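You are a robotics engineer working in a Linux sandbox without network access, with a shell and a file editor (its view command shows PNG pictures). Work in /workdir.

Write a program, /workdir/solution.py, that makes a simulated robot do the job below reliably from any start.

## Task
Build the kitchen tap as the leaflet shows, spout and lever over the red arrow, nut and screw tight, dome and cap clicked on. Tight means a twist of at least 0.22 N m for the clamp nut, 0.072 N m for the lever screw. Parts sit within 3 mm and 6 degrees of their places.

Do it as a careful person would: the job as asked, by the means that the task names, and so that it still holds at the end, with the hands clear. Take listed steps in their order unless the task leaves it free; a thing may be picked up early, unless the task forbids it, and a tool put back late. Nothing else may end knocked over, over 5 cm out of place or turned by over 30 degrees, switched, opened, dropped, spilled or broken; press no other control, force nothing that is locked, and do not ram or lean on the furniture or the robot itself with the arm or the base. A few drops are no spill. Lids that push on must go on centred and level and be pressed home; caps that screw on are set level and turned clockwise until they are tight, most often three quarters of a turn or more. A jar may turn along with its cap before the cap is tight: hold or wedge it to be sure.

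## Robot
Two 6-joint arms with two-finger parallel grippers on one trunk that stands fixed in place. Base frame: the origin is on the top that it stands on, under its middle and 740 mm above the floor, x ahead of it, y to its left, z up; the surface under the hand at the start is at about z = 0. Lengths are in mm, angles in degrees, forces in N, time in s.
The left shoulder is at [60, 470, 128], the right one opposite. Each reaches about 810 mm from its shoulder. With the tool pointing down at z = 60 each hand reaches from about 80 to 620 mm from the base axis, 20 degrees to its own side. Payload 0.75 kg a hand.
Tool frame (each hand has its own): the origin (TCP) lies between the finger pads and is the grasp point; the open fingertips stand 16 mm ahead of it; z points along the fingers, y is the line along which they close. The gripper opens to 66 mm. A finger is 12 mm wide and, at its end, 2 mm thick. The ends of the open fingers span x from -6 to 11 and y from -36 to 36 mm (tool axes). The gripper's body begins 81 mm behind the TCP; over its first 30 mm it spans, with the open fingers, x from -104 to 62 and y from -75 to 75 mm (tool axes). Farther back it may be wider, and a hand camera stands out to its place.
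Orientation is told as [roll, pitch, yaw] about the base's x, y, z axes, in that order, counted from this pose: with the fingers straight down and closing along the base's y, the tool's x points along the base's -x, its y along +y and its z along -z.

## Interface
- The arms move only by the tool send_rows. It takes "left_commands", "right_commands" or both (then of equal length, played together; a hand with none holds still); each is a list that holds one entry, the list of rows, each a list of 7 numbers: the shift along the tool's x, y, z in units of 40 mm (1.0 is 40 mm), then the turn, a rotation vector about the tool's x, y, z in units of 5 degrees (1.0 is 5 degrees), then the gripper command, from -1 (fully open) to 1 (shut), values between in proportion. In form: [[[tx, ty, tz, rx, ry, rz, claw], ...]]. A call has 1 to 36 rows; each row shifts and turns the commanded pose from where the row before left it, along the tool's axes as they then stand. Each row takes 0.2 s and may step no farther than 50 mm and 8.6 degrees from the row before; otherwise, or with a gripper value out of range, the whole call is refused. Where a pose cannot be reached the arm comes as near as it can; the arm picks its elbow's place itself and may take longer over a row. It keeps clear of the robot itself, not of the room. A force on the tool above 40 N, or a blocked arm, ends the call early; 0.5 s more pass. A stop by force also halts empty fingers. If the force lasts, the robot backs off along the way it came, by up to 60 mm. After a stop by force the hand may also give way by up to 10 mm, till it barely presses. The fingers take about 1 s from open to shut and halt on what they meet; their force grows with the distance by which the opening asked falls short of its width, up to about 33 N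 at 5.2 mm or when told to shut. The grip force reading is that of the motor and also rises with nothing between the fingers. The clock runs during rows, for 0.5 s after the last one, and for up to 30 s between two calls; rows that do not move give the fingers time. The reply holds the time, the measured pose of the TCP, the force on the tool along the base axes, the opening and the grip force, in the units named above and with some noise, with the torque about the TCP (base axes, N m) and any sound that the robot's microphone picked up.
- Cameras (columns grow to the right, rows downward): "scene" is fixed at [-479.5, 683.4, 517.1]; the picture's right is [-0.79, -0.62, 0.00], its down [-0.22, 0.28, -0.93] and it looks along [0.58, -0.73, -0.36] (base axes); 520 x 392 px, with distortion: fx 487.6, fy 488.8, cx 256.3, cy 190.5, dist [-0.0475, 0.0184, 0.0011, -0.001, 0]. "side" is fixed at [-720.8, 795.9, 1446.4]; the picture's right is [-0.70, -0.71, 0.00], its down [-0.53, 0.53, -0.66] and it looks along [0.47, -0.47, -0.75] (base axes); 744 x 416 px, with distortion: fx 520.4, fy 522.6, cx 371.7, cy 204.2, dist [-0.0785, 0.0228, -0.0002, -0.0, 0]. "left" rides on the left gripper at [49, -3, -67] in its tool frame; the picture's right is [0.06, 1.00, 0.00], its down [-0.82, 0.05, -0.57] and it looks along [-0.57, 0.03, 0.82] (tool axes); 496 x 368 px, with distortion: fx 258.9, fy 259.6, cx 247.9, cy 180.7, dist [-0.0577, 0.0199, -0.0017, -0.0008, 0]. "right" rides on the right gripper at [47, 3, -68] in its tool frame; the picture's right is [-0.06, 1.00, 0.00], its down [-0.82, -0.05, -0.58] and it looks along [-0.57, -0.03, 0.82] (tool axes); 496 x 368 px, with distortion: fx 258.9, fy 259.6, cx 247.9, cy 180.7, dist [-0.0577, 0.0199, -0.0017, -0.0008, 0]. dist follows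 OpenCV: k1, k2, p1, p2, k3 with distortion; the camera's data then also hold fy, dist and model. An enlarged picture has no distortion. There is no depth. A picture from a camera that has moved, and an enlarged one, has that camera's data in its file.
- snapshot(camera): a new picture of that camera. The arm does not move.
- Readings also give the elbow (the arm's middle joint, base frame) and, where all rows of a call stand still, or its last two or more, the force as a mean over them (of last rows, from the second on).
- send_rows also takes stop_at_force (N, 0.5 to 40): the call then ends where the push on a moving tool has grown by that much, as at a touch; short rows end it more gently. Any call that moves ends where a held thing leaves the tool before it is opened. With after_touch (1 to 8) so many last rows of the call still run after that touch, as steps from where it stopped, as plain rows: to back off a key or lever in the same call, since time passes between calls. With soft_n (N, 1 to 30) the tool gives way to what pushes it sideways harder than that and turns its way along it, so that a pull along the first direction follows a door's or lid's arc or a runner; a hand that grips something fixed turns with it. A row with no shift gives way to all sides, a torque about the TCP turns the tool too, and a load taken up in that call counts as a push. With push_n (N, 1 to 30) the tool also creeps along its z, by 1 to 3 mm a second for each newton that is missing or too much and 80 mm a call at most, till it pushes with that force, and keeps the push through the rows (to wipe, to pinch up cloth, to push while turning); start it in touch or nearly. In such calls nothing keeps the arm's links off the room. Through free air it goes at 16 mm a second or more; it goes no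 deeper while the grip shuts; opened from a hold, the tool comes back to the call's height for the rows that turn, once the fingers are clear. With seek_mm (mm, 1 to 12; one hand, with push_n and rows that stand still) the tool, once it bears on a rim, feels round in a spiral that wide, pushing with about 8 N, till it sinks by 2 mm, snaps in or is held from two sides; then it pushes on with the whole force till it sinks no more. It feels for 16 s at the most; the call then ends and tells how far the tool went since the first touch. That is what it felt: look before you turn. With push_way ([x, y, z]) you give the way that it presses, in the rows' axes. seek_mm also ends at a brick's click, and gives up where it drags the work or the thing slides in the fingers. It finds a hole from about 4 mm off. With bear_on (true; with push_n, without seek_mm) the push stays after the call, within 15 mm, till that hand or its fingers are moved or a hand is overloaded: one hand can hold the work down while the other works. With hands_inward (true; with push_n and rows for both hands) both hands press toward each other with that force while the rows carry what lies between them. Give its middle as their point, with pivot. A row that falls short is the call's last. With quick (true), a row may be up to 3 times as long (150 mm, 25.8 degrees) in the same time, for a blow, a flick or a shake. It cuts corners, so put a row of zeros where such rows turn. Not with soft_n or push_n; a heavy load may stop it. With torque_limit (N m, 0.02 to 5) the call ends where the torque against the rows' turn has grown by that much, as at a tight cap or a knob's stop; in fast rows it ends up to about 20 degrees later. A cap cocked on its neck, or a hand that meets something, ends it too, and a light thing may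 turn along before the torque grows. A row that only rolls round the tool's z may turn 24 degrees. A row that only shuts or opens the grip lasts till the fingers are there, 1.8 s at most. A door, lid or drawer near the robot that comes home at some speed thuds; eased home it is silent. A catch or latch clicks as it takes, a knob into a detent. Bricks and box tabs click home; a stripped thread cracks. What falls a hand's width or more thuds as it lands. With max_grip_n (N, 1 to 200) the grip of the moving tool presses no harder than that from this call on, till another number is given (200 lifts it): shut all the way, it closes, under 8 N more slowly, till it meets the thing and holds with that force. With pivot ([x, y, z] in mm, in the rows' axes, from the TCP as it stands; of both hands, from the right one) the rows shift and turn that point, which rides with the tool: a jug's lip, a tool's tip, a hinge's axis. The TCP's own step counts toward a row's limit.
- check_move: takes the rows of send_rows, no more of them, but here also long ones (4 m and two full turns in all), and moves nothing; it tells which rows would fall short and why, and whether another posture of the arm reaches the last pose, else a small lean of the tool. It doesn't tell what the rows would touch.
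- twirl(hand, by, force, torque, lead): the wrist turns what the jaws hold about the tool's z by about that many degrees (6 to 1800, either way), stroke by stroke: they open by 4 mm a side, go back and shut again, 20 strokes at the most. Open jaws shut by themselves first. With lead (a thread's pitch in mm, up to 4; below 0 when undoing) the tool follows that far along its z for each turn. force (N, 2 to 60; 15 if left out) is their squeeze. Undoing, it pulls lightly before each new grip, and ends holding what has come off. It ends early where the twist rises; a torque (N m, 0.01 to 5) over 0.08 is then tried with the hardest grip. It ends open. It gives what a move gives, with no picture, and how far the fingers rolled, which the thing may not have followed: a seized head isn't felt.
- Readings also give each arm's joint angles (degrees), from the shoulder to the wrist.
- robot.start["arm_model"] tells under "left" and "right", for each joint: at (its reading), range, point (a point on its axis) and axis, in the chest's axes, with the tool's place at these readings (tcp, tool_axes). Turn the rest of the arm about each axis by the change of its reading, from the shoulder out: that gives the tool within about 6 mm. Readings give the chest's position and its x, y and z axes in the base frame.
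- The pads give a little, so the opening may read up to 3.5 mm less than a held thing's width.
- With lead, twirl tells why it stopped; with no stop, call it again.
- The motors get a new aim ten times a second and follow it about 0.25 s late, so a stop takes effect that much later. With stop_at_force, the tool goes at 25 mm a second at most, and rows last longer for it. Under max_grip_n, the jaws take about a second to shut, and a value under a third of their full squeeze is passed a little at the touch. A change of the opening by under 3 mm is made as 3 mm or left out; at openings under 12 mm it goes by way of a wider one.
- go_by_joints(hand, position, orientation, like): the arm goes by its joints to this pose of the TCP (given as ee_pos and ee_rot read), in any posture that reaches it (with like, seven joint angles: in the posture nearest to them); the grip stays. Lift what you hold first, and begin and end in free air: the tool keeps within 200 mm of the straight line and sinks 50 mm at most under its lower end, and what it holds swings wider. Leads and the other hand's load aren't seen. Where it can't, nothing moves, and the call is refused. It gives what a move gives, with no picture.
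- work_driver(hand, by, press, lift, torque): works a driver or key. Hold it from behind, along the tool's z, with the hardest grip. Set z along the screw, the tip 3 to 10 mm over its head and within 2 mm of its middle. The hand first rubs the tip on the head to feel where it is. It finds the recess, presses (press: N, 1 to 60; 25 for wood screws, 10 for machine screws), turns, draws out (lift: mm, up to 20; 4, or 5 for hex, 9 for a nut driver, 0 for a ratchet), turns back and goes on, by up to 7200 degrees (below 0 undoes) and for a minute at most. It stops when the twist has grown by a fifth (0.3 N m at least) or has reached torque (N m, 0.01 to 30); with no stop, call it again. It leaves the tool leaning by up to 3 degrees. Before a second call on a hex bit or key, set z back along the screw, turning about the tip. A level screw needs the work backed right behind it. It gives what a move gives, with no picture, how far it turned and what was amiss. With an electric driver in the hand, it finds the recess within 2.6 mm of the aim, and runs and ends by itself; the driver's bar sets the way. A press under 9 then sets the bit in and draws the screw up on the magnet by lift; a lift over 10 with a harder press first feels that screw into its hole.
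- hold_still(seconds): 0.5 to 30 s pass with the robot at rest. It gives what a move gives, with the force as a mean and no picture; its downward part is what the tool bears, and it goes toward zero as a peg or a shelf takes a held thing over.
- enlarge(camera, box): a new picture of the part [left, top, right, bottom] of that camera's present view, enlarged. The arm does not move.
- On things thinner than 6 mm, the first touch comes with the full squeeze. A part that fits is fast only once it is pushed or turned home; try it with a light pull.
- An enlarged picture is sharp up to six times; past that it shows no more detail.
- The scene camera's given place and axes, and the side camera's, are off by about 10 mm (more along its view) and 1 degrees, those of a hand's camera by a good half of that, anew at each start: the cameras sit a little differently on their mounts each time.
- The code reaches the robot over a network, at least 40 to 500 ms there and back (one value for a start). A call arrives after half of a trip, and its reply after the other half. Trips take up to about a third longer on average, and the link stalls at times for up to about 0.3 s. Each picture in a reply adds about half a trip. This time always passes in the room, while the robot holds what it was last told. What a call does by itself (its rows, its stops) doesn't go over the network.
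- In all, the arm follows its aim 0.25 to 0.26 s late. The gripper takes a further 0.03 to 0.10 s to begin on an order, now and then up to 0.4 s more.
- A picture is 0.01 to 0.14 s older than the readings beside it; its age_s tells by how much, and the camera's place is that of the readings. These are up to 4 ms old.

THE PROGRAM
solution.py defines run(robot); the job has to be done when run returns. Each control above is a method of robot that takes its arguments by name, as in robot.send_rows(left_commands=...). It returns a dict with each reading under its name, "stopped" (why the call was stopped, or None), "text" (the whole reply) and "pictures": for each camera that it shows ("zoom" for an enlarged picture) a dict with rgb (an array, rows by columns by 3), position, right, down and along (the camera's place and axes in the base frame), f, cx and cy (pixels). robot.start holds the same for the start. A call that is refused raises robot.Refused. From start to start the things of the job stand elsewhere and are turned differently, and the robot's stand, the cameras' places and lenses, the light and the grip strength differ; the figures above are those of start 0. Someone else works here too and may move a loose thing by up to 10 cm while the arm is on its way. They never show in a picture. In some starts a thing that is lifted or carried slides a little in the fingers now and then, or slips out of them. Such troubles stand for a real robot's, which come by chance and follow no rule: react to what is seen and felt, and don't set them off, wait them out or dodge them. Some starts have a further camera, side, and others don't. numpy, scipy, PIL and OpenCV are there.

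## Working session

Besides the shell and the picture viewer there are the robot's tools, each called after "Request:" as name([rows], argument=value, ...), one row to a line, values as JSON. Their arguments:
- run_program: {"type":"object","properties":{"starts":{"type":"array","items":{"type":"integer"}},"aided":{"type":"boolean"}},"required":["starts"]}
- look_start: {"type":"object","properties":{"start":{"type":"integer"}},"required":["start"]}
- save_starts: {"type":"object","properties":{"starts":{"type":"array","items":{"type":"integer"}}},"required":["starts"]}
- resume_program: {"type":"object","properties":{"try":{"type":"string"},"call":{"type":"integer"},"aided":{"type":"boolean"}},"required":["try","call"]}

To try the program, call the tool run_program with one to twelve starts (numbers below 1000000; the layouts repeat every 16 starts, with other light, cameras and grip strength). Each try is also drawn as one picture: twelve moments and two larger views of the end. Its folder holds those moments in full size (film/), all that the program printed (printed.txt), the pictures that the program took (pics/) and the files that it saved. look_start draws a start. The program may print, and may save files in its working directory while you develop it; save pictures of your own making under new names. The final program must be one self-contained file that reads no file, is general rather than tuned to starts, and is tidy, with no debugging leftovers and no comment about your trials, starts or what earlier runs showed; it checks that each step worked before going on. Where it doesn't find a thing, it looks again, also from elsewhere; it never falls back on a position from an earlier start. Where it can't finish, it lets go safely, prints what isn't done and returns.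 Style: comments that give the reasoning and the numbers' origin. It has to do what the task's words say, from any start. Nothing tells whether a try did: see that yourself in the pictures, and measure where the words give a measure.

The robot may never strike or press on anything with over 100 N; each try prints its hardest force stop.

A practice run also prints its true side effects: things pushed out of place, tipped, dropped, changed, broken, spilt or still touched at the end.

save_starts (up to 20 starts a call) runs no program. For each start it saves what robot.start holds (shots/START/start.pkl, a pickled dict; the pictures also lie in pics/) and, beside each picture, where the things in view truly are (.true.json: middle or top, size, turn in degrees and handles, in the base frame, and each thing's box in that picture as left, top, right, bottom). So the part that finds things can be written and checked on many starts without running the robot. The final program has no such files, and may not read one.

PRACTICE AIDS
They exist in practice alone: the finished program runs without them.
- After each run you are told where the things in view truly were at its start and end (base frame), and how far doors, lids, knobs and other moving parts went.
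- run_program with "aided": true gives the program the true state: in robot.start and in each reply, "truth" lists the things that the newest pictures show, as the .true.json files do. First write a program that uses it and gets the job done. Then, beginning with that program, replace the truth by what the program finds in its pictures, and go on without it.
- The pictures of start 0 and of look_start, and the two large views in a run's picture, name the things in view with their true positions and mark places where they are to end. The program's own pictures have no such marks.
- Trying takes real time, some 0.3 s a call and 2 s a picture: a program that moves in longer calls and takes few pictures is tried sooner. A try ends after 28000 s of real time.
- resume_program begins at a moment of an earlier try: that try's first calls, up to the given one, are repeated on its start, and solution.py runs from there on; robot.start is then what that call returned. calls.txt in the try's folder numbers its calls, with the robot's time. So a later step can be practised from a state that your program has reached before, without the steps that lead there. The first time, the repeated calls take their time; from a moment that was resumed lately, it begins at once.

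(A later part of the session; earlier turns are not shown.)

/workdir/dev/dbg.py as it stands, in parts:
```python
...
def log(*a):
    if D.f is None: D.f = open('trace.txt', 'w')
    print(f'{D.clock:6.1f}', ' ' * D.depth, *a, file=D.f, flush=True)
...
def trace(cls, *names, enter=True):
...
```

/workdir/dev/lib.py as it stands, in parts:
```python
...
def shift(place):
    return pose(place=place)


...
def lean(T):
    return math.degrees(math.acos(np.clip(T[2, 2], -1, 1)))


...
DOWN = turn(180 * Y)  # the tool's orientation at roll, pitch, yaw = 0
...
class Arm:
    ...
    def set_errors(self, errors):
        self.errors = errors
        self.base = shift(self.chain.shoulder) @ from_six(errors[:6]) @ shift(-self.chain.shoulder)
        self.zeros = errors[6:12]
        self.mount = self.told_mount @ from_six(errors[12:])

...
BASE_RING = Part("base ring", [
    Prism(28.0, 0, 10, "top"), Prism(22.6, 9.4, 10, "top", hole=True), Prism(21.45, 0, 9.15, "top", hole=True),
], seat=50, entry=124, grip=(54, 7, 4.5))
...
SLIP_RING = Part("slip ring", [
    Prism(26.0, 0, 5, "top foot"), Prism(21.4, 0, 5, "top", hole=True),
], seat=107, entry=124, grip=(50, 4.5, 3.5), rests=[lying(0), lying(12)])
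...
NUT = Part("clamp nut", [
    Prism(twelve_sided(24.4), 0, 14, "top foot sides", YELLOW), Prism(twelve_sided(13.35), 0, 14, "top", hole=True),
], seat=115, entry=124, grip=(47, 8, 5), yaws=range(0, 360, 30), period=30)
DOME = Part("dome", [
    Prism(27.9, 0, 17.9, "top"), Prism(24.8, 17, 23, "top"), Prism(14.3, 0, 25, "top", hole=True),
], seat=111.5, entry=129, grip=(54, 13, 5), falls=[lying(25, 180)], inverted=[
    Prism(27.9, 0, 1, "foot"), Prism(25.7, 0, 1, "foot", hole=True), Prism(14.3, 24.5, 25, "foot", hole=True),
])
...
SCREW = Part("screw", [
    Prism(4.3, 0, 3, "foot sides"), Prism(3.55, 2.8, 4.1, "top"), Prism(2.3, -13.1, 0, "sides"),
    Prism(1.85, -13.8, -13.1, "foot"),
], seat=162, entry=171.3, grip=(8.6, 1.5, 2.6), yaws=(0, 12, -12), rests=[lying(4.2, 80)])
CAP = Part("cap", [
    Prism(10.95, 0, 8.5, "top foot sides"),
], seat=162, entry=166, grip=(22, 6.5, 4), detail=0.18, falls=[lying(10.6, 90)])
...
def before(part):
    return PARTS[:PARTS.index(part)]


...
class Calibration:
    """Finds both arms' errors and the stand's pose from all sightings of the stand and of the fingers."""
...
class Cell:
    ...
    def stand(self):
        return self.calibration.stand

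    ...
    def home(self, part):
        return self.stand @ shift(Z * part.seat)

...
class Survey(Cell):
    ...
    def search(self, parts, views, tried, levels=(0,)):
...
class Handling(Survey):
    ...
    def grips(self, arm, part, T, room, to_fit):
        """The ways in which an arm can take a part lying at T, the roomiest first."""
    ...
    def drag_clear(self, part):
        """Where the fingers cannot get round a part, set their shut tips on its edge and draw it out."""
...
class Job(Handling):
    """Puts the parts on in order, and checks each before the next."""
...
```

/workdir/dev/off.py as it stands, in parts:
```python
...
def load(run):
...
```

```bash
cd /workdir && export OMP_NUM_THREADS=1 && cat > dev/t30.py <<'E'
"""offline: for parts near/under the slab, is there a grip or a drag?"""
import sys,pickle,time; sys.path.insert(0,'/workdir/dev')
from lib import *
class Dummy: pass
class Planned(Exception): pass
def job(run):
    S=pickle.load(open(f'runs/{run}/state.pkl','rb')); L=pickle.load(open(f'runs/{run}/log.pkl','rb'))
    rb=Dummy(); rb.start=L[0][2]
    for p in rb.start['pictures'].values(): p['rgb']=np.zeros((368,496,3),np.uint8)
    c=Job(rb); c.calibration=Calibration(c.arms,S['stand']); c.clutter=S['clutter']
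    for a in c.arms: a.set_errors(S['errors'][a.side])
    return c
if __name__=='__main__':
  for run in sys.argv[1:]:
    c=job(run); print(run,c.stand[:3,3].round())
    def hover(arm,T,rise): raise Planned(f'{arm.side[0]}{lean(T@DOWN):.0f}')
    c.hover=hover
    for part in (BASE_RING,SLIP_RING,NUT,DOME,CAP,SCREW):
        for name,out,half in (('near',Y,55),('far',-Y,55),('arrow',X,75.5),('back',-X,74.5)):
            res=[]
            for off in ((25,15,8,0,-8,-14,-20) if half==55 else (part.span/2+2,)):
                c.places={p:c.home(p) for p in before(part)}; T=c.places[part]=c.stand@shift(out*(half+off))@part.rests[0]
                room=c.room(part); t=time.time()
                if any(c.grips(a,part,T,room,False) for a in c.arms): res.append(f'{off}:grip'); continue
                try: c.drag_clear(part)
                except Planned as e: res.append(f'{off}:{e}')
                except Trouble: res.append(f'{off}:NO({time.time()-t:.0f}s)')
            print(' ',part.name,name,*res)
E
timeout 550 python3 dev/t30.py 041_start143 041_start139
```

```text
041_start143 [275.  11.   0.]
  base ring near 25:grip 15:grip 8:r15 0:l15 -8:l15 -14:r30 -20:NO(1s)
  base ring far 25:grip 15:grip 8:grip 0:l15 -8:l15 -14:r30 -20:NO(1s)
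  base ring arrow 29.0:grip
  base ring back 29.0:grip
  slip ring near 25:grip 15:grip 8:grip 0:l15 -8:r30 -14:r30 -20:NO(1s)
  slip ring far 25:grip 15:grip 8:grip 0:l15 -8:l30 -14:NO(1s) -20:NO(1s)
  slip ring arrow 27.0:NO(0s)
  slip ring back 27.0:grip
  clamp nut near 25:grip 15:r15 8:l15 0:l15 -8:r30 -14:r30 -20:NO(0s)
  clamp nut far 25:grip 15:grip 8:l15 0:l15 -8:l30 -14:NO(0s) -20:NO(0s)
  clamp nut arrow 25.5:l30
  clamp nut back 25.5:grip
  dome near 25:grip 15:r15 8:r15 0:l15 -8:l15 -14:r30 -20:NO(1s)
  dome far 25:grip 15:l15 8:grip 0:l15 -8:l30 -14:NO(1s) -20:NO(1s)
  dome arrow 29.0:l30
  dome back 29.0:grip
  cap near 25:grip 15:r30 8:r30 0:r30 -8:NO(1s) -14:NO(1s) -20:NO(1s)
  cap far 25:grip 15:grip 8:grip 0:NO(0s) -8:NO(1s) -14:NO(0s) -20:NO(1s)
  cap arrow 13.0:NO(0s)
  cap back 13.0:grip
  screw near 25:l15 15:l30 8:r30 0:NO(0s) -8:NO(0s) -14:NO(0s) -20:NO(0s)
  screw far 25:l15 15:l30 8:NO(0s) 0:NO(0s) -8:NO(0s) -14:NO(0s) -20:NO(0s)
  screw arrow 6.3:NO(0s)
  screw back 6.3:grip
041_start139 [234.  61.   0.]
  base ring near 25:grip 15:grip 8:r15 0:r15 -8:NO(1s) -14:NO(1s) -20:NO(1s)
  base ring far 25:grip 15:grip 8:grip 0:NO(0s) -8:l15 -14:NO(1s) -20:NO(0s)
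  base ring arrow 29.0:grip
  base ring back 29.0:grip
  slip ring near 25:grip 15:grip 8:grip 0:r15 -8:NO(1s) -14:NO(1s) -20:NO(1s)
  slip ring far 25:grip 15:grip 8:grip 0:NO(0s) -8:l30 -14:NO(1s) -20:NO(1s)
  slip ring arrow 27.0:NO(0s)
  slip ring back 27.0:grip
  clamp nut near 25:grip 15:l15 8:r15 0:r15 -8:NO(1s) -14:NO(0s) -20:NO(0s)
  clamp nut far 25:grip 15:grip 8:NO(0s) 0:l15 -8:l30 -14:NO(0s) -20:NO(0s)
  clamp nut arrow 25.5:l30
  clamp nut back 25.5:grip
  dome near 25:grip 15:l15 8:r15 0:r15 -8:NO(1s) -14:NO(1s) -20:NO(1s)
  dome far 25:grip 15:grip 8:grip 0:l15 -8:l15 -14:l30 -20:NO(1s)
  dome arrow 29.0:l30
  dome back 29.0:grip
  cap near 25:grip 15:grip 8:NO(1s) 0:NO(1s) -8:NO(1s) -14:NO(1s) -20:NO(1s)
  cap far 25:grip 15:grip 8:grip 0:NO(0s) -8:NO(0s) -14:NO(0s) -20:NO(0s)
  cap arrow 13.0:NO(0s)
  cap back 13.0:grip
  screw near 25:l15 15:l30 8:NO(0s) 0:NO(0s) -8:NO(0s) -14:NO(0s) -20:NO(0s)
  screw far 25:l15 15:l30 8:NO(0s) 0:NO(0s) -8:NO(0s) -14:NO(0s) -20:NO(0s)
  screw arrow 6.3:NO(0s)
  screw back 6.3:grip
```

Request:
run_program(starts=[208,209,210,211,212,213,214,215], aided=true)

```text
start 208: the program ran to its end; ended at 285 s after 183 calls; force stops 0; side effects: none; picture: runs/047_start208/film.png
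truly, at the start (base frame, mm): base ring middle [141.0, 1.0, 5.0], turned -170.0 degrees; tap spout middle [290.0, 313.0, 43.0], turned -90.0 degrees; slip ring middle [165.0, 322.0, 15.0], turned -89.0 degrees; tap cartridge middle [228.0, -172.0, 33.0], turned -131.0 degrees; tap lever middle [315.0, -24.0, 7.0], turned -67.0 degrees; clamp nut middle [339.0, 98.0, 7.0], turned 77.0 degrees; dome cover middle [39.0, -275.0, 12.0], turned 120.0 degrees; lever cap middle [241.0, -255.0, 5.0], turned 145.0 degrees; cross screwdriver middle [359.0, -185.0, 106.0], turned 92.0 degrees; leaflet middle [508.0, 69.0, 133.0], turned -84.0 degrees
truly, at the end (base frame, mm): base ring middle [141.0, 1.0, 5.0], turned -170.0 degrees; tap spout middle [290.0, 313.0, 43.0], turned -90.0 degrees; slip ring middle [165.0, 322.0, 15.0], turned -89.0 degrees; tap cartridge middle [228.0, -172.0, 33.0], turned -131.0 degrees; tap lever middle [315.0, -24.0, 7.0], turned -67.0 degrees; clamp nut middle [339.0, 98.0, 7.0], turned 77.0 degrees; dome cover middle [39.0, -275.0, 12.0], turned 120.0 degrees; lever screw middle [152.0, 98.0, 4.0], turned -6.0 degrees; lever cap middle [241.0, -255.0, 5.0], turned 145.0 degrees; cross screwdriver middle [359.0, -185.0, 106.0], turned 92.0 degrees; leaflet middle [508.0, 69.0, 133.0], turned -84.0 degrees
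CRASH olution.py", line 2631, in plant
    raise Trouble('cannot plant')
<run_path>.Trouble: cannot plant

start 209: the program ran to its end; ended at 869 s after 875 calls; force stops 0; side effects: tap base ring is still touched; picture: runs/047_start209/film.png
truly, at the start (base frame, mm): base ring middle [449.0, 60.0, 5.0], turned -21.0 degrees; tap spout middle [414.0, 252.0, 28.0], turned 42.0 degrees; slip ring middle [265.0, 320.0, 15.0], turned -90.0 degrees; tap cartridge middle [244.0, -265.0, 33.0], turned 59.0 degrees; tap lever middle [430.0, -74.0, 7.0], turned 36.0 degrees; clamp nut middle [355.0, -299.0, 7.0], turned -101.0 degrees; dome cover middle [86.0, -201.0, 12.0], turned 132.0 degrees; lever screw middle [198.0, -181.0, 3.0], turned -96.0 degrees; lever cap middle [319.0, -86.0, 5.0], turned -43.0 degrees; cross screwdriver middle [459.0, -184.0, 106.0], turned 92.0 degrees; leaflet middle [651.0, 108.0, 133.0], turned -91.0 degrees
truly, at the end (base frame, mm): base ring middle [195.0, 53.0, 35.0], turned -163.0 degrees; tap spout middle [414.0, 252.0, 28.0], turned 42.0 degrees; slip ring middle [265.0, 320.0, 15.0], turned -90.0 degrees; tap cartridge middle [244.0, -265.0, 33.0], turned 59.0 degrees; tap lever middle [430.0, -74.0, 7.0], turned 36.0 degrees; clamp nut middle [355.0, -299.0, 7.0], turned -101.0 degrees; dome cover middle [86.0, -201.0, 12.0], turned 132.0 degrees; lever screw middle [198.0, -181.0, 3.0], turned -96.0 degrees; lever cap middle [319.0, -86.0, 5.0], turned -43.0 degrees; cross screwdriver middle [459.0, -184.0, 106.0], turned 92.0 degrees
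base ring held ['the base ring is not between the fingers'] []

start 210: the program ran to its end; ended at 706 s after 705 calls; force stops 0; side effects: tap nut is still touched; picture: runs/047_start210/film.png
truly, at the start (base frame, mm): base ring middle [159.0, 105.0, 5.0], turned 6.0 degrees; tap spout middle [444.0, 126.0, 28.0], turned -96.0 degrees; slip ring middle [265.0, 320.0, 15.0], turned -90.0 degrees; tap cartridge middle [409.0, -65.0, 33.0], turned 70.0 degrees; tap lever middle [295.0, -122.0, 7.0], turned 66.0 degrees; clamp nut middle [383.0, -225.0, 7.0], turned 61.0 degrees; dome cover middle [211.0, -181.0, 12.0], turned -175.0 degrees; lever screw middle [300.0, 176.0, 4.0], turned 25.0 degrees; lever cap middle [455.0, -282.0, 5.0], turned 128.0 degrees; cross screwdriver middle [459.0, -185.0, 106.0], turned 92.0 degrees; leaflet middle [625.0, 129.0, 133.0], turned -84.0 degrees
truly, at the end (base frame, mm): base ring middle [159.0, 105.0, 5.0], turned 6.0 degrees; tap spout middle [444.0, 126.0, 28.0], turned -96.0 degrees; slip ring middle [265.0, 320.0, 15.0], turned -90.0 degrees; tap cartridge middle [409.0, -65.0, 33.0], turned 70.0 degrees; tap lever middle [295.0, -122.0, 7.0], turned 66.0 degrees; clamp nut middle [200.0, 23.0, 36.0], turned 60.0 degrees; dome cover middle [211.0, -181.0, 12.0], turned -175.0 degrees; lever screw middle [300.0, 176.0, 4.0], turned 25.0 degrees; lever cap middle [455.0, -282.0, 5.0], turned 128.0 degrees; cross screwdriver middle [459.0, -185.0, 106.0], turned 92.0 degrees; leaflet middle [625.0, 129.0, 133.0], turned -84.0 degrees
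clamp nut held ['the clamp nut is not between the fingers'] []

start 211: the program ran to its end; ended at 225 s after 165 calls; force stops 0; side effects: none; picture: runs/047_start211/film.png
truly, at the start (base frame, mm): base ring middle [215.0, -122.0, 5.0], turned -74.0 degrees; tap spout middle [373.0, 119.0, 28.0], turned 158.0 degrees; slip ring middle [215.0, 270.0, 15.0], turned -90.0 degrees; tap cartridge middle [496.0, -186.0, 33.0], turned -130.0 degrees; tap lever middle [361.0, -100.0, 7.0], turned -176.0 degrees; clamp nut middle [261.0, -264.0, 7.0], turned -49.0 degrees; dome cover middle [159.0, -267.0, 12.0], turned 29.0 degrees; lever screw middle [459.0, -76.0, 3.0], turned -22.0 degrees; lever cap middle [173.0, -32.0, 5.0], turned -104.0 degrees; cross screwdriver middle [409.0, -235.0, 106.0], turned 92.0 degrees; leaflet middle [606.0, 102.0, 133.0], turned -91.0 degrees
truly, at the end (base frame, mm): base ring middle [215.0, -122.0, 5.0], turned -74.0 degrees; tap spout middle [373.0, 119.0, 28.0], turned 158.0 degrees; slip ring middle [215.0, 270.0, 15.0], turned -90.0 degrees; tap cartridge middle [496.0, -186.0, 33.0], turned -130.0 degrees; tap lever middle [361.0, -100.0, 7.0], turned -176.0 degrees; clamp nut middle [261.0, -264.0, 7.0], turned -49.0 degrees; dome cover middle [159.0, -267.0, 12.0], turned 29.0 degrees; lever screw middle [459.0, -76.0, 3.0], turned -22.0 degrees; lever cap middle [173.0, -32.0, 5.0], turned -104.0 degrees; cross screwdriver middle [409.0, -235.0, 106.0], turned 92.0 degrees; leaflet middle [606.0, 102.0, 133.0], turned -91.0 degrees
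CRASH olution.py", line 2631, in plant
    raise Trouble('cannot plant')
<run_path>.Trouble: cannot plant

start 212: the program ran to its end; ended at 3480 s after 3449 calls; force stops 0; side effects: none; picture: runs/047_start212/film.png
truly, at the start (base frame, mm): base ring middle [98.0, 230.0, 5.0], turned 92.0 degrees; tap spout middle [349.0, 307.0, 28.0], turned -32.0 degrees; slip ring middle [215.0, 270.0, 15.0], turned -90.0 degrees; tap cartridge middle [193.0, 91.0, 33.0], turned -93.0 degrees; tap lever middle [295.0, -158.0, 9.0], turned 119.0 degrees; clamp nut middle [149.0, -127.0, 7.0], turned -101.0 degrees; dome cover middle [57.0, -249.0, 12.0], turned 126.0 degrees; lever screw middle [235.0, -282.0, 3.0], turned 106.0 degrees; lever cap middle [369.0, -105.0, 5.0], turned 169.0 degrees; cross screwdriver middle [409.0, -235.0, 106.0], turned 92.0 degrees; leaflet middle [611.0, 69.0, 133.0], turned -86.0 degrees
truly, at the end (base frame, mm): base ring middle [98.0, 230.0, 5.0], turned 92.0 degrees; tap spout middle [349.0, 307.0, 28.0], turned -32.0 degrees; slip ring middle [215.0, 270.0, 15.0], turned -90.0 degrees; tap cartridge middle [193.0, 91.0, 33.0], turned -93.0 degrees; tap lever middle [295.0, -158.0, 9.0], turned 119.0 degrees; clamp nut middle [149.0, -127.0, 7.0], turned -101.0 degrees; dome cover middle [218.0, 7.0, 12.0], turned -35.0 degrees; lever screw middle [235.0, -282.0, 3.0], turned 106.0 degrees; lever cap middle [369.0, -105.0, 5.0], turned 169.0 degrees; cross screwdriver middle [409.0, -235.0, 106.0], turned 92.0 degrees
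dome NOT held ['the dome cannot be taken in the way that it has to go on', 'the dome cannot be taken in the way that it has to go on', 'the dome cannot be taken in the way that it has to go on'] ['the dome cannot be taken in the way that it has to go on']

start 213: the program ran to its end; ended at 465 s after 294 calls; force stops 0; side effects: none; picture: runs/047_start213/film.png
truly, at the start (base frame, mm): base ring middle [145.0, 248.0, 5.0], turned -130.0 degrees; tap spout middle [409.0, 275.0, 43.0], turned -77.0 degrees; slip ring middle [265.0, 270.0, 15.0], turned -90.0 degrees; tap cartridge middle [255.0, -250.0, 33.0], turned -59.0 degrees; tap lever middle [383.0, -240.0, 7.0], turned 83.0 degrees; clamp nut middle [446.0, -4.0, 7.0], turned 159.0 degrees; dome cover middle [195.0, -57.0, 12.0], turned 98.0 degrees; lever cap middle [204.0, -339.0, 5.0], turned -2.0 degrees; cross screwdriver middle [459.0, -234.0, 106.0], turned 92.0 degrees; leaflet middle [638.0, 114.0, 133.0], turned -97.0 degrees
truly, at the end (base frame, mm): base ring middle [145.0, 248.0, 5.0], turned -130.0 degrees; tap spout middle [409.0, 275.0, 43.0], turned -77.0 degrees; slip ring middle [265.0, 270.0, 15.0], turned -90.0 degrees; tap cartridge middle [255.0, -250.0, 33.0], turned -59.0 degrees; tap lever middle [383.0, -240.0, 7.0], turned 83.0 degrees; clamp nut middle [446.0, -4.0, 7.0], turned 159.0 degrees; dome cover middle [195.0, -57.0, 12.0], turned 98.0 degrees; lever cap middle [273.0, 10.0, 5.0], turned 115.0 degrees; cross screwdriver middle [459.0, -234.0, 106.0], turned 92.0 degrees; leaflet middle [638.0, 114.0, 133.0], turned -97.0 degrees
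cap NOT held ['the cap is not where it was', 'the cap is not where it was', 'the cap is not where it was'] ['the cap is not where it was']

start 214: the program ran to its end; ended at 2062 s after 2249 calls; force stops 0; side effects: none; picture: runs/047_start214/film.png
truly, at the start (base frame, mm): base ring middle [119.0, 128.0, 5.0], turned -37.0 degrees; tap spout middle [425.0, 263.0, 28.0], turned -81.0 degrees; slip ring middle [270.0, 320.0, 15.0], turned -88.0 degrees; tap cartridge middle [250.0, -169.0, 33.0], turned 174.0 degrees; tap lever middle [90.0, -310.0, 7.0], turned -64.0 degrees; clamp nut middle [416.0, -362.0, 7.0], turned 153.0 degrees; dome cover middle [568.0, -224.0, 12.0], turned -119.0 degrees; lever screw middle [276.0, 205.0, 3.0], turned 160.0 degrees; lever cap middle [330.0, 178.0, 5.0], turned -17.0 degrees; cross screwdriver middle [459.0, -184.0, 106.0], turned 92.0 degrees; leaflet middle [616.0, 127.0, 133.0], turned -96.0 degrees
truly, at the end (base frame, mm): base ring middle [119.0, 128.0, 5.0], turned -37.0 degrees; tap spout middle [425.0, 263.0, 28.0], turned -81.0 degrees; slip ring middle [251.0, 80.0, 3.0], turned 143.0 degrees; tap cartridge middle [250.0, -169.0, 33.0], turned 174.0 degrees; tap lever middle [90.0, -310.0, 7.0], turned -64.0 degrees; clamp nut middle [416.0, -362.0, 7.0], turned 153.0 degrees; dome cover middle [568.0, -224.0, 12.0], turned -119.0 degrees; lever screw middle [276.0, 205.0, 3.0], turned 160.0 degrees; lever cap middle [330.0, 178.0, 5.0], turned -17.0 degrees; cross screwdriver middle [459.0, -184.0, 106.0], turned 92.0 degrees; leaflet middle [616.0, 127.0, 133.0], turned -96.0 degrees
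slip ring NOT held ['the slip ring cannot be taken in the way that it has to go on', 'the slip ring slipped out of the fingers', 'the slip ring slipped out of the fingers'] ['the slip ring slipped out of the fingers']

start 215: the program ran to its end; ended at 487 s after 457 calls; force stops 0; side effects: tap base ring is still touched; picture: runs/047_start215/film.png
truly, at the start (base frame, mm): base ring middle [422.0, 100.0, 5.0], turned 107.0 degrees; tap spout middle [340.0, 263.0, 43.0], turned -90.0 degrees; slip ring middle [215.0, 270.0, 15.0], turned -90.0 degrees; tap cartridge middle [117.0, -25.0, 33.0], turned -177.0 degrees; tap lever middle [497.0, -147.0, 7.0], turned 73.0 degrees; clamp nut middle [276.0, -249.0, 7.0], turned 71.0 degrees; dome cover middle [145.0, -238.0, 12.0], turned -166.0 degrees; lever screw middle [429.0, -336.0, 3.0], turned 94.0 degrees; lever cap middle [399.0, -21.0, 5.0], turned 118.0 degrees; cross screwdriver middle [409.0, -235.0, 106.0], turned 92.0 degrees; leaflet middle [588.0, 155.0, 133.0], turned -86.0 degrees
truly, at the end (base frame, mm): base ring middle [142.0, 103.0, 41.0], turned 108.0 degrees; tap spout middle [340.0, 263.0, 43.0], turned -90.0 degrees; slip ring middle [215.0, 270.0, 15.0], turned -90.0 degrees; tap cartridge middle [117.0, -25.0, 33.0], turned -177.0 degrees; tap lever middle [497.0, -147.0, 7.0], turned 73.0 degrees; clamp nut middle [276.0, -249.0, 7.0], turned 71.0 degrees; dome cover middle [145.0, -238.0, 12.0], turned -166.0 degrees; lever screw middle [429.0, -336.0, 3.0], turned 94.0 degrees; lever cap middle [399.0, -21.0, 5.0], turned 118.0 degrees; cross screwdriver middle [409.0, -235.0, 106.0], turned 92.0 degrees; leaflet middle [588.0, 155.0, 133.0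], turned -86.0 degrees
base ring held ['the base ring slipped out of the fingers', 'the base ring is not in the fingers'] []
```

```bash
cd /workdir; for s in 209 213; do echo "#### $s"; grep -n "wipe" runs/047_start$s/trace.txt | head -1; awk '/=== PLANTED/{p=1} p' runs/047_start$s/trace.txt | grep -E "PLANTED|BEST|drag_clear|peer_under|wipe|sink|!!|>>|take\(|set_down|grip " | sed 's/  */ /g' | cut -c1-190 | head -48; done
```

```text
#### 209
143: 300.1  wipe([50.1  0.1 -0. ]) #224
 307.4 === PLANTED base ring #227 [331.2 61.1 0. ]
 452.2 peer_under(base ring,[ 0. 55. 0.]) #417
 463.9 BEST v265 base ring Fit([273.2 75.2 -0.2] h3.2 l0.2 s0.90 n128) mark [273.2 75.2 9.8] true ([272.0, 73.0, 5.0], -61.0, 0, [0.0, 10.0]) [('base', 0.9), ('slip', 0.54), ('cap', 0.26)]
 463.9 drag_clear(base ring) #422
 478.2 sink 5.8 n 6 miss [-0.5 0.6 -3.5] [ 0. -0.1 -0.1] F [-0. -2. 9.]
 478.2 wipe([-70. 0. 0.]) #432
 627.7 peer_under(base ring,[ 0. 55. 0.]) #623
 639.2 BEST v412 base ring Fit([271. 74.4 -0.2] h-2.8 l0.2 s0.87 n128) mark [270.9 74.4 9.8] true ([270.0, 73.0, 5.0], -61.0, 0, [0.0, 10.0]) [('base', 0.87), ('slip', 0.54), ('dome', 0.23)]
 639.2 drag_clear(base ring) #628
 655.5 sink 5.8 n 6 miss [-1.5 1.1 -3.5] [ 0.4 0.4 -0.2] F [ 0. -1. 9.]
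 655.5 wipe([-70. 0. 0.]) #640
 804.2 peer_under(base ring,[ 0. 55. 0.]) #831
 815.5 BEST v559 base ring Fit([266.5 74.6 -0.2] h-3.3 l0.3 s0.88 n133) mark [266.4 74.5 9.8] true ([265.0, 73.0, 5.0], -60.0, 0, [0.0, 10.0]) [('base', 0.88), ('slip', 0.5), ('spou', 0.3)]
 815.5 take(left,base ring,[-8. 0. 15.8] h-0.0 l156.0) #836
 823.5 BEST v560 base ring Fit([266.8 74.4 -0.5] h0.4 l0.2 s1.00 n97) mark [266.8 74.3 9.5] true ([265.0, 73.0, 5.0], -60.0, 0, [0.0, 10.0]) [('base', 1.0)]
 830.1 sink 2.9 n 3 miss [-0.4 0.3 0. ] [-0. 0. 0.1] F [-0. -2. 3.]
 831.7 grip [0.] 200 w 53.8 F [ 0. -0. 5.] tip [266.1 74.4 1. ]
 833.1 set_down(left,[200. 60. 0.] h75.0 l0.0) #847
 850.2 sink -1.0 n 0 miss [ 0.6 1.7 -22.9] [0. 0.3 0.4] F [-1. 1. 9.]
 852.7 grip [66.] 200 w 66.0 F [ 0. -1. 2.] tip [198.5 57.1 24.1]
 854.3 take(left,base ring,[-3.2 -1.8 18.3] h30.0 l180.0) #862
 856.4 BEST v563 base ring Fit([197.9 49.7 -0.2] h78.5 l0.2 s0.97 n147) mark [197.9 49.7 9.8] true ([196.0, 49.0, 5.0], 17.0, 0, [0.0, 10.0]) [('base', 0.97)]
 865.6 sink 2.8 n 4 miss [-0.3 2.6 2.3] [ 0.5 0. -0. ] F [-1. 2. 1.]
 867.2 grip [0.] 200 w 53.2 F [-0. 1. 4.] tip [199.5 44.1 0.4]
#### 213
125: 293.1  wipe([32.3  0.3 -0. ]) #208
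 298.7 === PLANTED cap #211 [330.4 13.6 0. ]
 313.9 BEST v117 cap Fit([297.3 -69.3 60.5] h-89.5 l91.8 s0.55 n32) mark [297.2 -60.8 60.3] true ([266.0, 9.0, 5.0], -67.0, 0, [0.0, 11.0]) [('cap', 0.55), ('spou', 0.18), ('leve', 0.15)]
 318.6 BEST v118 base ring Fit([310.6 -37.6 47.3] h0.0 l0.0 s0.09 n13) mark [310.6 -37.6 57.3] true ([145.0, 248.0, 5.0], 50.0, 0, [0.0, 10.0]) [('cap', 0.29), ('leve', 0.14), ('slip', 0.11)
 323.8 BEST v119 base ring Fit([311.6 -20.6 46.9] h0.0 l0.0 s0.09 n14) mark [311.6 -20.6 56.9] true ([145.0, 248.0, 5.0], 50.0, 0, [0.0, 10.0]) [('cap', 0.22), ('leve', 0.2), ('spou', 0.17)]
 328.2 BEST v120 cap Fit([325.9 1.9 57.6] h43.5 l93.4 s0.40 n23) mark [319.7 -3.9 57.1] true ([266.0, 9.0, 5.0], -67.0, 0, [0.0, 11.0]) [('cap', 0.4), ('leve', 0.2), ('spou', 0.17)]
 333.5 BEST v121 cap Fit([267.7 -11.1 63.4] h-179.6 l91.8 s0.62 n36) mark [276.2 -11. 63.2] true ([266.0, 9.0, 5.0], -67.0, 0, [0.0, 11.0]) [('cap', 0.62), ('leve', 0.17), ('spou', 0.14)]
 333.5 take(right,cap,[-11.7 0. 5.4] h180.0 l88.2) #229
 346.0 BEST v122 cap Fit([272.9 1.9 66.8] h-179.4 l101.5 s0.43 n19) mark [281.2 1.9 65.1] true ([266.0, 9.0, 5.0], -67.0, 0, [0.0, 11.0]) [('cap', 0.43)]
 346.0 !! relook the cap is not where it was
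 346.0 !! take the cap is not where it was
 346.0 !! bring the cap is not where it was
 349.0 grip [47.4] 200 w 47.5 F [-3. -5. -1.] tip [274.1 -13.8 106.9]
 354.8 BEST v128 base ring Fit([312.8 -18.9 49.8] h0.0 l0.0 s0.09 n14) mark [312.8 -18.9 59.8] true ([145.0, 248.0, 5.0], 50.0, 0, [0.0, 10.0]) [('cap', 0.26), ('leve', 0.12), ('slip', 0.12)
 359.4 BEST v129 base ring Fit([312.7 -17.9 47.2] h-0.0 l0.0 s0.12 n19) mark [312.7 -17.9 57.2] true ([145.0, 248.0, 5.0], 50.0, 0, [0.0, 10.0]) [('cap', 0.23), ('leve', 0.17), ('spou', 0.17
 364.1 BEST v130 cap Fit([321.5 -60.6 57.6] h-89.5 l91.3 s0.60 n35) mark [321.5 -52.1 57.4] true ([266.0, 9.0, 5.0], -67.0, 0, [0.0, 11.0]) [('cap', 0.6), ('leve', 0.19), ('cart', 0.16)]
 369.0 BEST v131 cap Fit([291.2 -62. 57.3] h83.7 l89.5 s0.44 n25) mark [292. -53.6 57.4] true ([266.0, 9.0, 5.0], -67.0, 0, [0.0, 11.0]) [('cap', 0.44), ('leve', 0.17), ('spou', 0.16)]
 374.2 BEST v132 cap Fit([267.7 10.1 56.9] h-179.5 l92.5 s0.64 n37) mark [276.2 10.2 56.5] true ([266.0, 9.0, 5.0], -67.0, 0, [0.0, 11.0]) [('cap', 0.64), ('leve', 0.16), ('spou', 0.15)]
 374.2 take(left,cap,[-11.2 0. 14.7] h180.0 l97.5) #250
 391.4 BEST v133 cap Fit([273. 14.6 59.8] h-179.5 l92.4 s0.37 n21) mark [281.5 14.7 59.5] true ([266.0, 9.0, 5.0], -67.0, 0, [0.0, 11.0]) [('cap', 0.37)]
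 391.4 !! relook the cap is not where it was
 391.4 !! take the cap is not where it was
 391.4 !! bring the cap is not where it was
 394.0 grip [48.] 200 w 48.0 F [-1. 2. 0.] tip [281. 12.4 116.5]
 402.1 BEST v139 cap Fit([267.4 16.3 13.3] h0.2 l88.2 s0.64 n37) mark [275.9 16.3 13.5] true ([266.0, 9.0, 5.0], -67.0, 0, [0.0, 11.0]) [('cap', 0.64), ('leve', 0.19), ('clam', 0.16)]
 402.1 drag_clear(cap) #265
 423.8 sink 19.9 n 7 miss [ 1. -0.2 0.2] [ 0. -0.1 0.2] F [-0. -1. 3.]
 423.8 wipe([-67.6 18.1 0. ]) #276
 446.7 BEST v145 base ring Fit([314.4 -22.1 53.2] h0.0 l0.0 s0.11 n17) mark [314.4 -22.1 63.2] true ([145.0, 248.0, 5.0], 50.0, 0, [0.0, 10.0]) [('cap', 0.2), ('leve', 0.18), ('spou', 0.15)]
 451.5 BEST v146 lever Fit([326.1 -20.7 50.4] h101.0 l0.0 s0.22 n21) mark [326.1 -20.7 66.9] true ([383.0, -240.0, 7.0], -97.0, 6, [-7.0, 22.0]) [('cap', 0.35), ('leve', 0.22), ('spou', 0.18
 456.4 BEST v147 cap Fit([299.2 -51.7 63.7] h-89.5 l85.7 s0.64 n37) mark [299.3 -60.2 64.4] true ([273.0, 10.0, 5.0], -65.0, 0, [0.0, 11.0]) [('cap', 0.64), ('leve', 0.17), ('slip', 0.16)]
 456.4 take(right,cap,[11.8 0. 6. ] h180.0 l90.7) #293
 464.4 BEST v148 cap Fit([290.8 -51.7 67.5] h90.7 l99.0 s0.32 n18) mark [290.7 -43.3 66.1] true ([273.0, 10.0, 5.0], -65.0, 0, [0.0, 11.0]) [('cap', 0.32)]
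 464.4 !! relook the cap is not where it was
 464.4 !! take the cap is not where it was
 464.4 !! bring the cap is not where it was
```

```bash
cd /workdir && for s in 214 215 210; do echo "#### $s"; awk '/=== PLANTED/{p=1} p' runs/047_start$s/trace.txt | grep -E "PLANTED|BEST|drag_clear|wipe|!!|take\(|grip " | sed 's/  */ /g; s/mark [^t]*true/true/' | cut -c1-135 | tail -22; done; echo; echo CAPS; python3 - <<'E'
import re,glob,numpy as np
rows=[]
for f in sorted(glob.glob('runs/0[34]*/trace.txt')+glob.glob('runs/02[6-9]*/trace.txt')):
    for l in open(f):
        m=re.search(r'BEST v(\d+) (\w[\w ]*?) Fit\(\[([^\]]*)\] h\S+ l(\S+) s(\S+) n(\d+)\) mark \[([^\]]*)\] true \(\[([^\]]*)\], \S+, (\d+)',l)
        if m and float(m[5])>0.62 and m[2]=='cap':
            p=np.array(m[3].split(),float); t=np.array(m[8].split(','),float)
            rows.append((np.linalg.norm(p-t)<12 and (45<float(m[4])<135)==(45<int(m[9])<135),45<float(m[4])<135,float(m[5]),int(m[6]),p[2]>45,f[5:17]))
for ok in (True,False):
    for top in (True,False):
        r=[x for x in rows if x[0]==ok and x[1]==top]
        print('right' if ok else 'WRONG','on side' if top else 'flat',len(r),sorted((x[2],x[3],'slab'*int(x[4])) for x in r)[:22])
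E
```

```text
#### 214
1935.7 BEST v1460 slip ring Fit([381.4 400.3 -0.2] h-0.0 l0.1 s0.19 n23) true ([268.0, 76.0, 3.0], 69.0, 0, [0.0, 5.0]) [('slip', 0.19)
1948.4 BEST v1462 slip ring Fit([261.3 75.4 -0.7] h0.9 l0.1 s0.67 n83) true ([268.0, 76.0, 3.0], 69.0, 0, [0.0, 5.0]) [('slip', 0.67), 
1948.4 drag_clear(slip ring) #2160
1969.7 wipe([-70. 0. 0.]) #2177
1983.2 BEST v1468 slip ring Fit([258.6 75.4 -2. ] h-3.5 l0.1 s0.64 n64) true ([266.0, 76.0, 3.0], 70.0, 0, [0.0, 5.0]) [('slip', 0.64),
1983.2 take(left,slip ring,[-8.4 0. 14.2] h-0.0 l156.0) #2188
1989.3 BEST v1469 slip ring Fit([258.6 75.4 -0.9] h-3.5 l0.2 s0.84 n52) true ([266.0, 76.0, 3.0], 70.0, 0, [0.0, 5.0]) [('slip', 0.84)]
1996.9 grip [0.] 200 w 50.7 F [-3. 2. 13.] tip [258.3 75.4 0.2]
2001.0 !! set_down the slip ring slipped out of the fingers
2001.0 !! put_aside the slip ring slipped out of the fingers
2001.0 !! bring the slip ring slipped out of the fingers
2003.2 grip [10.] 200 w 9.9 F [ 1. -2. -0.] tip [254.1 83.1 71.5]
2008.9 BEST v1476 slip ring Fit([256.1 74.3 -0.8] h5.0 l7.3 s0.72 n83) true ([264.0, 75.0, 3.0], 38.0, 0, [0.0, 5.0]) [('slip', 0.62), 
2008.9 drag_clear(slip ring) #2211
2027.3 wipe([-70. 0. 0.]) #2224
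2042.6 BEST v1482 slip ring Fit([252.9 75.1 -0.1] h-1.8 l0.0 s0.81 n81) true ([259.0, 75.0, 3.0], 39.0, 0, [0.0, 5.0]) [('slip', 0.81),
2042.6 take(left,slip ring,[-1.6 0. 17.2] h180.0 l156.0) #2235
2047.5 BEST v1483 slip ring Fit([252.3 74.6 -0.5] h0.9 l1.0 s0.78 n81) true ([259.0, 75.0, 3.0], 39.0, 0, [0.0, 5.0]) [('slip', 0.78)]
2057.7 grip [0.] 200 w 50.4 F [-2. 1. 9.] tip [257.7 72.9 3.4]
2061.8 !! set_down the slip ring slipped out of the fingers
2061.8 !! put_aside the slip ring slipped out of the fingers
2061.8 !! bring the slip ring slipped out of the fingers
#### 215
 273.9 === PLANTED base ring #205 [280.2 14.3 0. ]
 414.6 BEST v259 base ring Fit([345.4 32.4 -0.1] h1.7 l0.3 s0.91 n138) true ([345.0, 27.0, 5.0], 170.0, 0, [0.0, 10.0]) [('base', 0.91)
 414.6 take(left,base ring,[ 1.2 -0. 18.8] h-0.0 l156.0) #400
 419.1 BEST v260 base ring Fit([345.8 31.9 -0.4] h-1.6 l0.3 s0.98 n104) true ([345.0, 27.0, 5.0], 170.0, 0, [0.0, 10.0]) [('base', 0.98
 428.7 grip [0.] 200 w 54.7 F [ 1. -0. 4.] tip [340.2 31.6 3.7]
 442.0 !! set_down the base ring slipped out of the fingers
 442.0 !! put_aside the base ring slipped out of the fingers
 442.0 !! bring the base ring slipped out of the fingers
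 444.2 grip [10.] 200 w 9.9 F [ 1. -3. -1.] tip [152.3 63.4 57.2]
 452.7 BEST v267 base ring Fit([140.9 106.2 -0.2] h1.9 l0.1 s0.99 n150) true ([141.0, 103.0, 5.0], -73.0, 0, [0.0, 10.0]) [('base', 0.9
 452.7 take(left,base ring,[ 3.7 0. 18.3] h180.0 l180.0) #426
 456.0 BEST v268 base ring Fit([140.7 106.2 -0.5] h1.6 l0.2 s0.98 n149) true ([141.0, 103.0, 5.0], -73.0, 0, [0.0, 10.0]) [('base', 0.9
 463.8 grip [0.] 200 w 54.7 F [0. 0. 3.] tip [144.3 105.5 1.7]
 466.1 !! take the base ring is not in the fingers
 468.2 grip [10.] 200 w 9.9 F [ 0. -1. -1.] tip [145.7 106. 38.5]
 474.5 BEST v274 base ring Fit([141.8 105.1 -0.1] h1.9 l0.1 s0.98 n149) true ([142.0, 102.0, 5.0], -72.0, 0, [0.0, 10.0]) [('base', 0.9
 474.5 take(left,base ring,[ 3.7 0. 18.3] h180.0 l180.0) #447
 477.7 BEST v275 base ring Fit([142. 105. -0.6] h1.7 l0.1 s0.97 n147) true ([142.0, 102.0, 5.0], -72.0, 0, [0.0, 10.0]) [('base', 0.97)
 485.6 grip [0.] 200 w 54.7 F [-0. 0. 4.] tip [144.5 104.9 1.4]
#### 210
 444.9 BEST v262 clamp nut Fit([270.7 64.3 -0.3] h-0.8 l0.2 s0.93 n112) true ([272.0, 62.0, 7.0], -106.0, 0, [0.0, 14.0]) [('clam', 0.9
 444.9 drag_clear(clamp nut) #415
 458.8 wipe([-60.6 -35. 0. ]) #425
 607.7 BEST v409 clamp nut Fit([266.3 63. -0. ] h30.7 l0.2 s0.93 n118) true ([267.0, 61.0, 7.0], -104.0, 0, [0.0, 14.0]) [('clam', 0.93
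 607.7 take(left,clamp nut,[-3. 1.7 18.3] h150.0 l156.0) #621
 612.2 BEST v410 clamp nut Fit([266.6 62.4 -0.2] h31.1 l0.2 s0.93 n93) true ([267.0, 61.0, 7.0], -104.0, 0, [0.0, 14.0]) [('clam', 0.93
 621.6 grip [0.] 200 w 48.2 F [-0. -1. 4.] tip [269.8 61.4 3.1]
 637.2 grip [63.] 200 w 63.2 F [ 0. -3. 1.] tip [201.2 23.1 20.8]
 643.8 BEST v417 clamp nut Fit([196.1 3.7 1. ] h8.4 l0.0 s1.00 n96) true ([196.0, 2.0, 7.0], -37.0, 0, [0.0, 14.0]) [('clam', 1.0), ('c
 643.8 take(left,clamp nut,[ 0.9 -0.5 18.8] h150.0 l180.0) #652
 647.2 BEST v418 clamp nut Fit([195.5 3.9 -0.1] h8.3 l0.1 s0.90 n110) true ([196.0, 2.0, 7.0], -37.0, 0, [0.0, 14.0]) [('clam', 0.9)]
 655.5 grip [0.] 200 w 0.0 F [-0. -0. 2.] tip [195.6 3.4 1.9]
 655.5 !! take the clamp nut is not between the fingers
 658.0 grip [10.] 200 w 10.0 F [-0. -0. 0.] tip [195.2 3.7 2.3]
 664.8 BEST v424 clamp nut Fit([240.9 59.2 1.1] h8.3 l0.0 s1.00 n96) true ([241.0, 57.0, 7.0], -37.0, 0, [0.0, 14.0]) [('clam', 1.0), (
 664.8 take(left,clamp nut,[-3.5 0. 18.3] h180.0 l156.0) #672
 669.2 BEST v425 clamp nut Fit([240. 58.8 -0.2] h8.4 l0.3 s0.94 n96) true ([241.0, 57.0, 7.0], -37.0, 0, [0.0, 14.0]) [('clam', 0.94)]
 677.0 grip [0.] 200 w 48.2 F [-0. -1. 4.] tip [242.4 58.3 4.2]
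 692.6 grip [63.] 200 w 63.2 F [-0. 0. 1.] tip [201.3 20.4 4.8]
 694.2 take(left,clamp nut,[ 0.9 -0.5 18.8] h150.0 l180.0) #694
 696.0 BEST v428 clamp nut Fit([201.1 22.6 -0. ] h-75.0 l0.2 s0.92 n112) true ([201.0, 20.0, 7.0], -120.0, 0, [0.0, 14.0]) [('clam', 0.
 704.3 grip [0.] 200 w 48.2 F [-1. 2. 4.] tip [200.8 21.3 3.4]

CAPS
right on side 46 [(0.65, 53, ''), (0.72, 41, ''), (0.78, 64, ''), (0.79, 45, ''), (0.79, 45, ''), (0.79, 46, ''), (0.82, 47, ''), (0.83, 48, ''), (0.86, 49, ''), (0.86, 49, ''), (0.86, 49, ''), (0.87, 71, ''), (0.88, 50, ''), (0.88, 51, ''), (0.89, 51, ''), (0.89, 51, ''), (0.89, 51, ''), (0.89, 73, ''), (0.9, 52, ''), (0.9, 52, ''), (0.9, 52, ''), (0.9, 74, '')]
right flat 192 [(0.65, 52, ''), (0.67, 44, ''), (0.7, 31, ''), (0.79, 41, ''), (0.81, 26, ''), (0.82, 31, ''), (0.82, 45, ''), (0.83, 45, ''), (0.84, 27, ''), (0.84, 46, ''), (0.85, 35, ''), (0.85, 46, ''), (0.85, 47, ''), (0.86, 37, ''), (0.87, 34, ''), (0.87, 47, ''), (0.87, 48, ''), (0.88, 28, ''), (0.88, 28, ''), (0.88, 28, ''), (0.88, 30, ''), (0.88, 36, '')]
WRONG on side 18 [(0.64, 37, ''), (0.64, 37, 'slab'), (0.64, 37, 'slab'), (0.71, 41, ''), (0.74, 61, ''), (0.76, 62, ''), (0.76, 62, ''), (0.76, 62, ''), (0.78, 59, ''), (0.78, 64, ''), (0.78, 64, ''), (0.79, 65, ''), (0.79, 65, ''), (0.8, 66, ''), (0.8, 66, ''), (0.8, 66, ''), (0.83, 48, ''), (0.83, 53, '')]
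WRONG flat 19 [(0.64, 29, ''), (0.64, 36, ''), (0.66, 21, ''), (0.67, 28, ''), (0.7, 30, ''), (0.7, 38, ''), (0.7, 38, ''), (0.7, 38, ''), (0.71, 39, ''), (0.71, 40, ''), (0.72, 33, ''), (0.73, 41, ''), (0.75, 39, ''), (0.76, 35, ''), (0.76, 41, ''), (0.78, 43, ''), (0.79, 42, ''), (0.82, 45, ''), (0.85, 47, '')]
```

```bash
cd /workdir && export OMP_NUM_THREADS=1 && grep PLANTED runs/047_start21[24]/trace.txt; awk '/=== PLANTED/{p=1} p' runs/047_start212/trace.txt | grep -E "BEST v[0-9]* dome|drag_clear|wipe|sink|!!|take\(" | sed 's/  */ /g; s/mark [^t]*true/true/' | cut -c1-135 | head -14; awk '/^1996.9/{p=1} p' runs/047_start214/trace.txt | head -14 | cut -c1-200; grep -h "peer_under" -A2 runs/047_start214/trace.txt | head -4 | cut -c1-150; cd /workdir && python3 dev/pv.py 4 0.95 047_start209 264r 265 560 047_start214 1468 1469 1470 047_start213 121 139
```

```text
runs/047_start212/trace.txt: 294.6  === PLANTED dome #210 [274.7   7.3   0. ]
runs/047_start214/trace.txt: 284.0  === PLANTED slip ring #214 [323.1  59.8   0. ]
 300.6 BEST v117 dome Fit([217. 7.2 2.9] h3.4 l0.1 s0.56 n78) true ([222.0, 9.0, 12.0], 141.0, 0, [0.0, 25.0]) [('dome', 0.56), ('cap',
 305.8 BEST v118 dome Fit([217.6 7.1 2.5] h4.9 l0.2 s0.55 n71) true ([222.0, 9.0, 12.0], 141.0, 0, [0.0, 25.0]) [('dome', 0.55), ('cap'
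 478.6 BEST v264 dome Fit([214.7 8.2 1.4] h-6.9 l0.2 s0.98 n90) true ([222.0, 9.0, 12.0], 141.0, 0, [0.0, 25.0]) [('dome', 0.98), ('sli
 478.6 drag_clear(dome) #415
 500.4 sink 20.3 n 7 miss [ 0.7 0.2 -0.9] [ 0. 0.2 -0.2] F [-1. 2. 10.]
 500.4 wipe([-67.6 18.1 0. ]) #428
 521.2 BEST v270 dome Fit([217.8 7.6 2.1] h1.0 l0.2 s0.34 n43) true ([223.0, 9.0, 12.0], 141.0, 0, [0.0, 25.0]) [('dome', 0.34), ('cap'
 707.3 BEST v419 dome Fit([216.8 7.4 -0.3] h0.0 l0.2 s0.99 n91) true ([223.0, 9.0, 12.0], 141.0, 0, [0.0, 25.0]) [('dome', 0.99), ('sli
 707.3 drag_clear(dome) #642
 735.0 sink 18.6 n 8 miss [-0.4 -0.2 -3.3] [-0.1 0.3 -0.1] F [-0. -1. 7.]
 735.0 wipe([-67.6 18.1 0. ]) #662
 755.7 BEST v425 dome Fit([218.5 7.9 21.5] h-180.0 l178.4 s0.25 n31) true ([223.0, 10.0, 12.0], 143.0, 0, [0.0, 25.0]) [('cap', 0.25), 
 928.0 BEST v572 dome Fit([217. 7.7 -0.4] h0.0 l0.3 s0.98 n90) true ([223.0, 10.0, 12.0], 143.0, 0, [0.0, 25.0]) [('dome', 0.98), ('lev
 928.0 drag_clear(dome) #872
1996.9    grip [0.] 200 w 50.7 F [-3.  2. 13.] tip [258.3  75.4   0.2]
1998.5    fit v1470 slip ring Fit([257.1  80.   24.9] h-3.4 l4.9 s0.59 n53)
1998.5    fit v1470 slip ring Fit([257.1  80.1  24.7] h-3.4 l8.5 s0.58 n52)
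1998.5    hold change [ 0.4  3.9  0.   0.7 -0.2 -0.3] w 50.7 true ([264.0, 80.0, 28.0], 69.0, 5, [23.0, 33.0])
1998.5   put_aside(left) #2199
1998.5    set_down(left,[190.  50.   0.] h90.0 l0.0) #2199
2001.0     >> send_rows stopped in row 3 (left hand): the held thing left the tool; the commanded pose is now the measured one
2001.0     !! set_down the slip ring slipped out of the fingers
2001.0    !! put_aside the slip ring slipped out of the fingers
2001.0   !! bring the slip ring slipped out of the fingers
2001.0  recover() #2200
2003.2   grip [10.] 200 w 9.9 F [ 1. -2. -0.] tip [254.1  83.1  71.5]
2004.8  locate(slip ring) #2203
2006.2   search(.,.,.,(0,50.00)) #2209
 425.9   peer_under(slip ring,[ 0. 55.  0.]) #407
 438.3    BEST v264 slip ring Fit([279.   77.4  -0.8] h2.5 l0.2 s0.71 n74) mark [279.   77.4   4.2] true ([286.0, 78.0, 3.0], 69.0, 0, [0.0, 5.0]) [('
 438.3  locate -> True
--Traceback (most recent call last):
  File "/workdir/dev/pv.py", line 21, in <module>
    if n in BYNAME: draw(v,BYNAME[n].outline,T,hidden=v.fingers(BYNAME[n]),im=im)
                                                      ~~~~~~~~~^^^^^^^^^^^
  File "/workdir/dev/lib.py", line 533, in fingers
    solids = finger_solids(self.width) + [apply(inv(self.arm.tool_at(self.q)), solid) for solid in self.screens]
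                                                                                                   ^^^^^^^^^^^^
AttributeError: 'View' object has no attribute 'screens'
```

View /workdir/v/a.png

```text
The path /workdir/v/a.png does not exist. Please provide a valid path.
```

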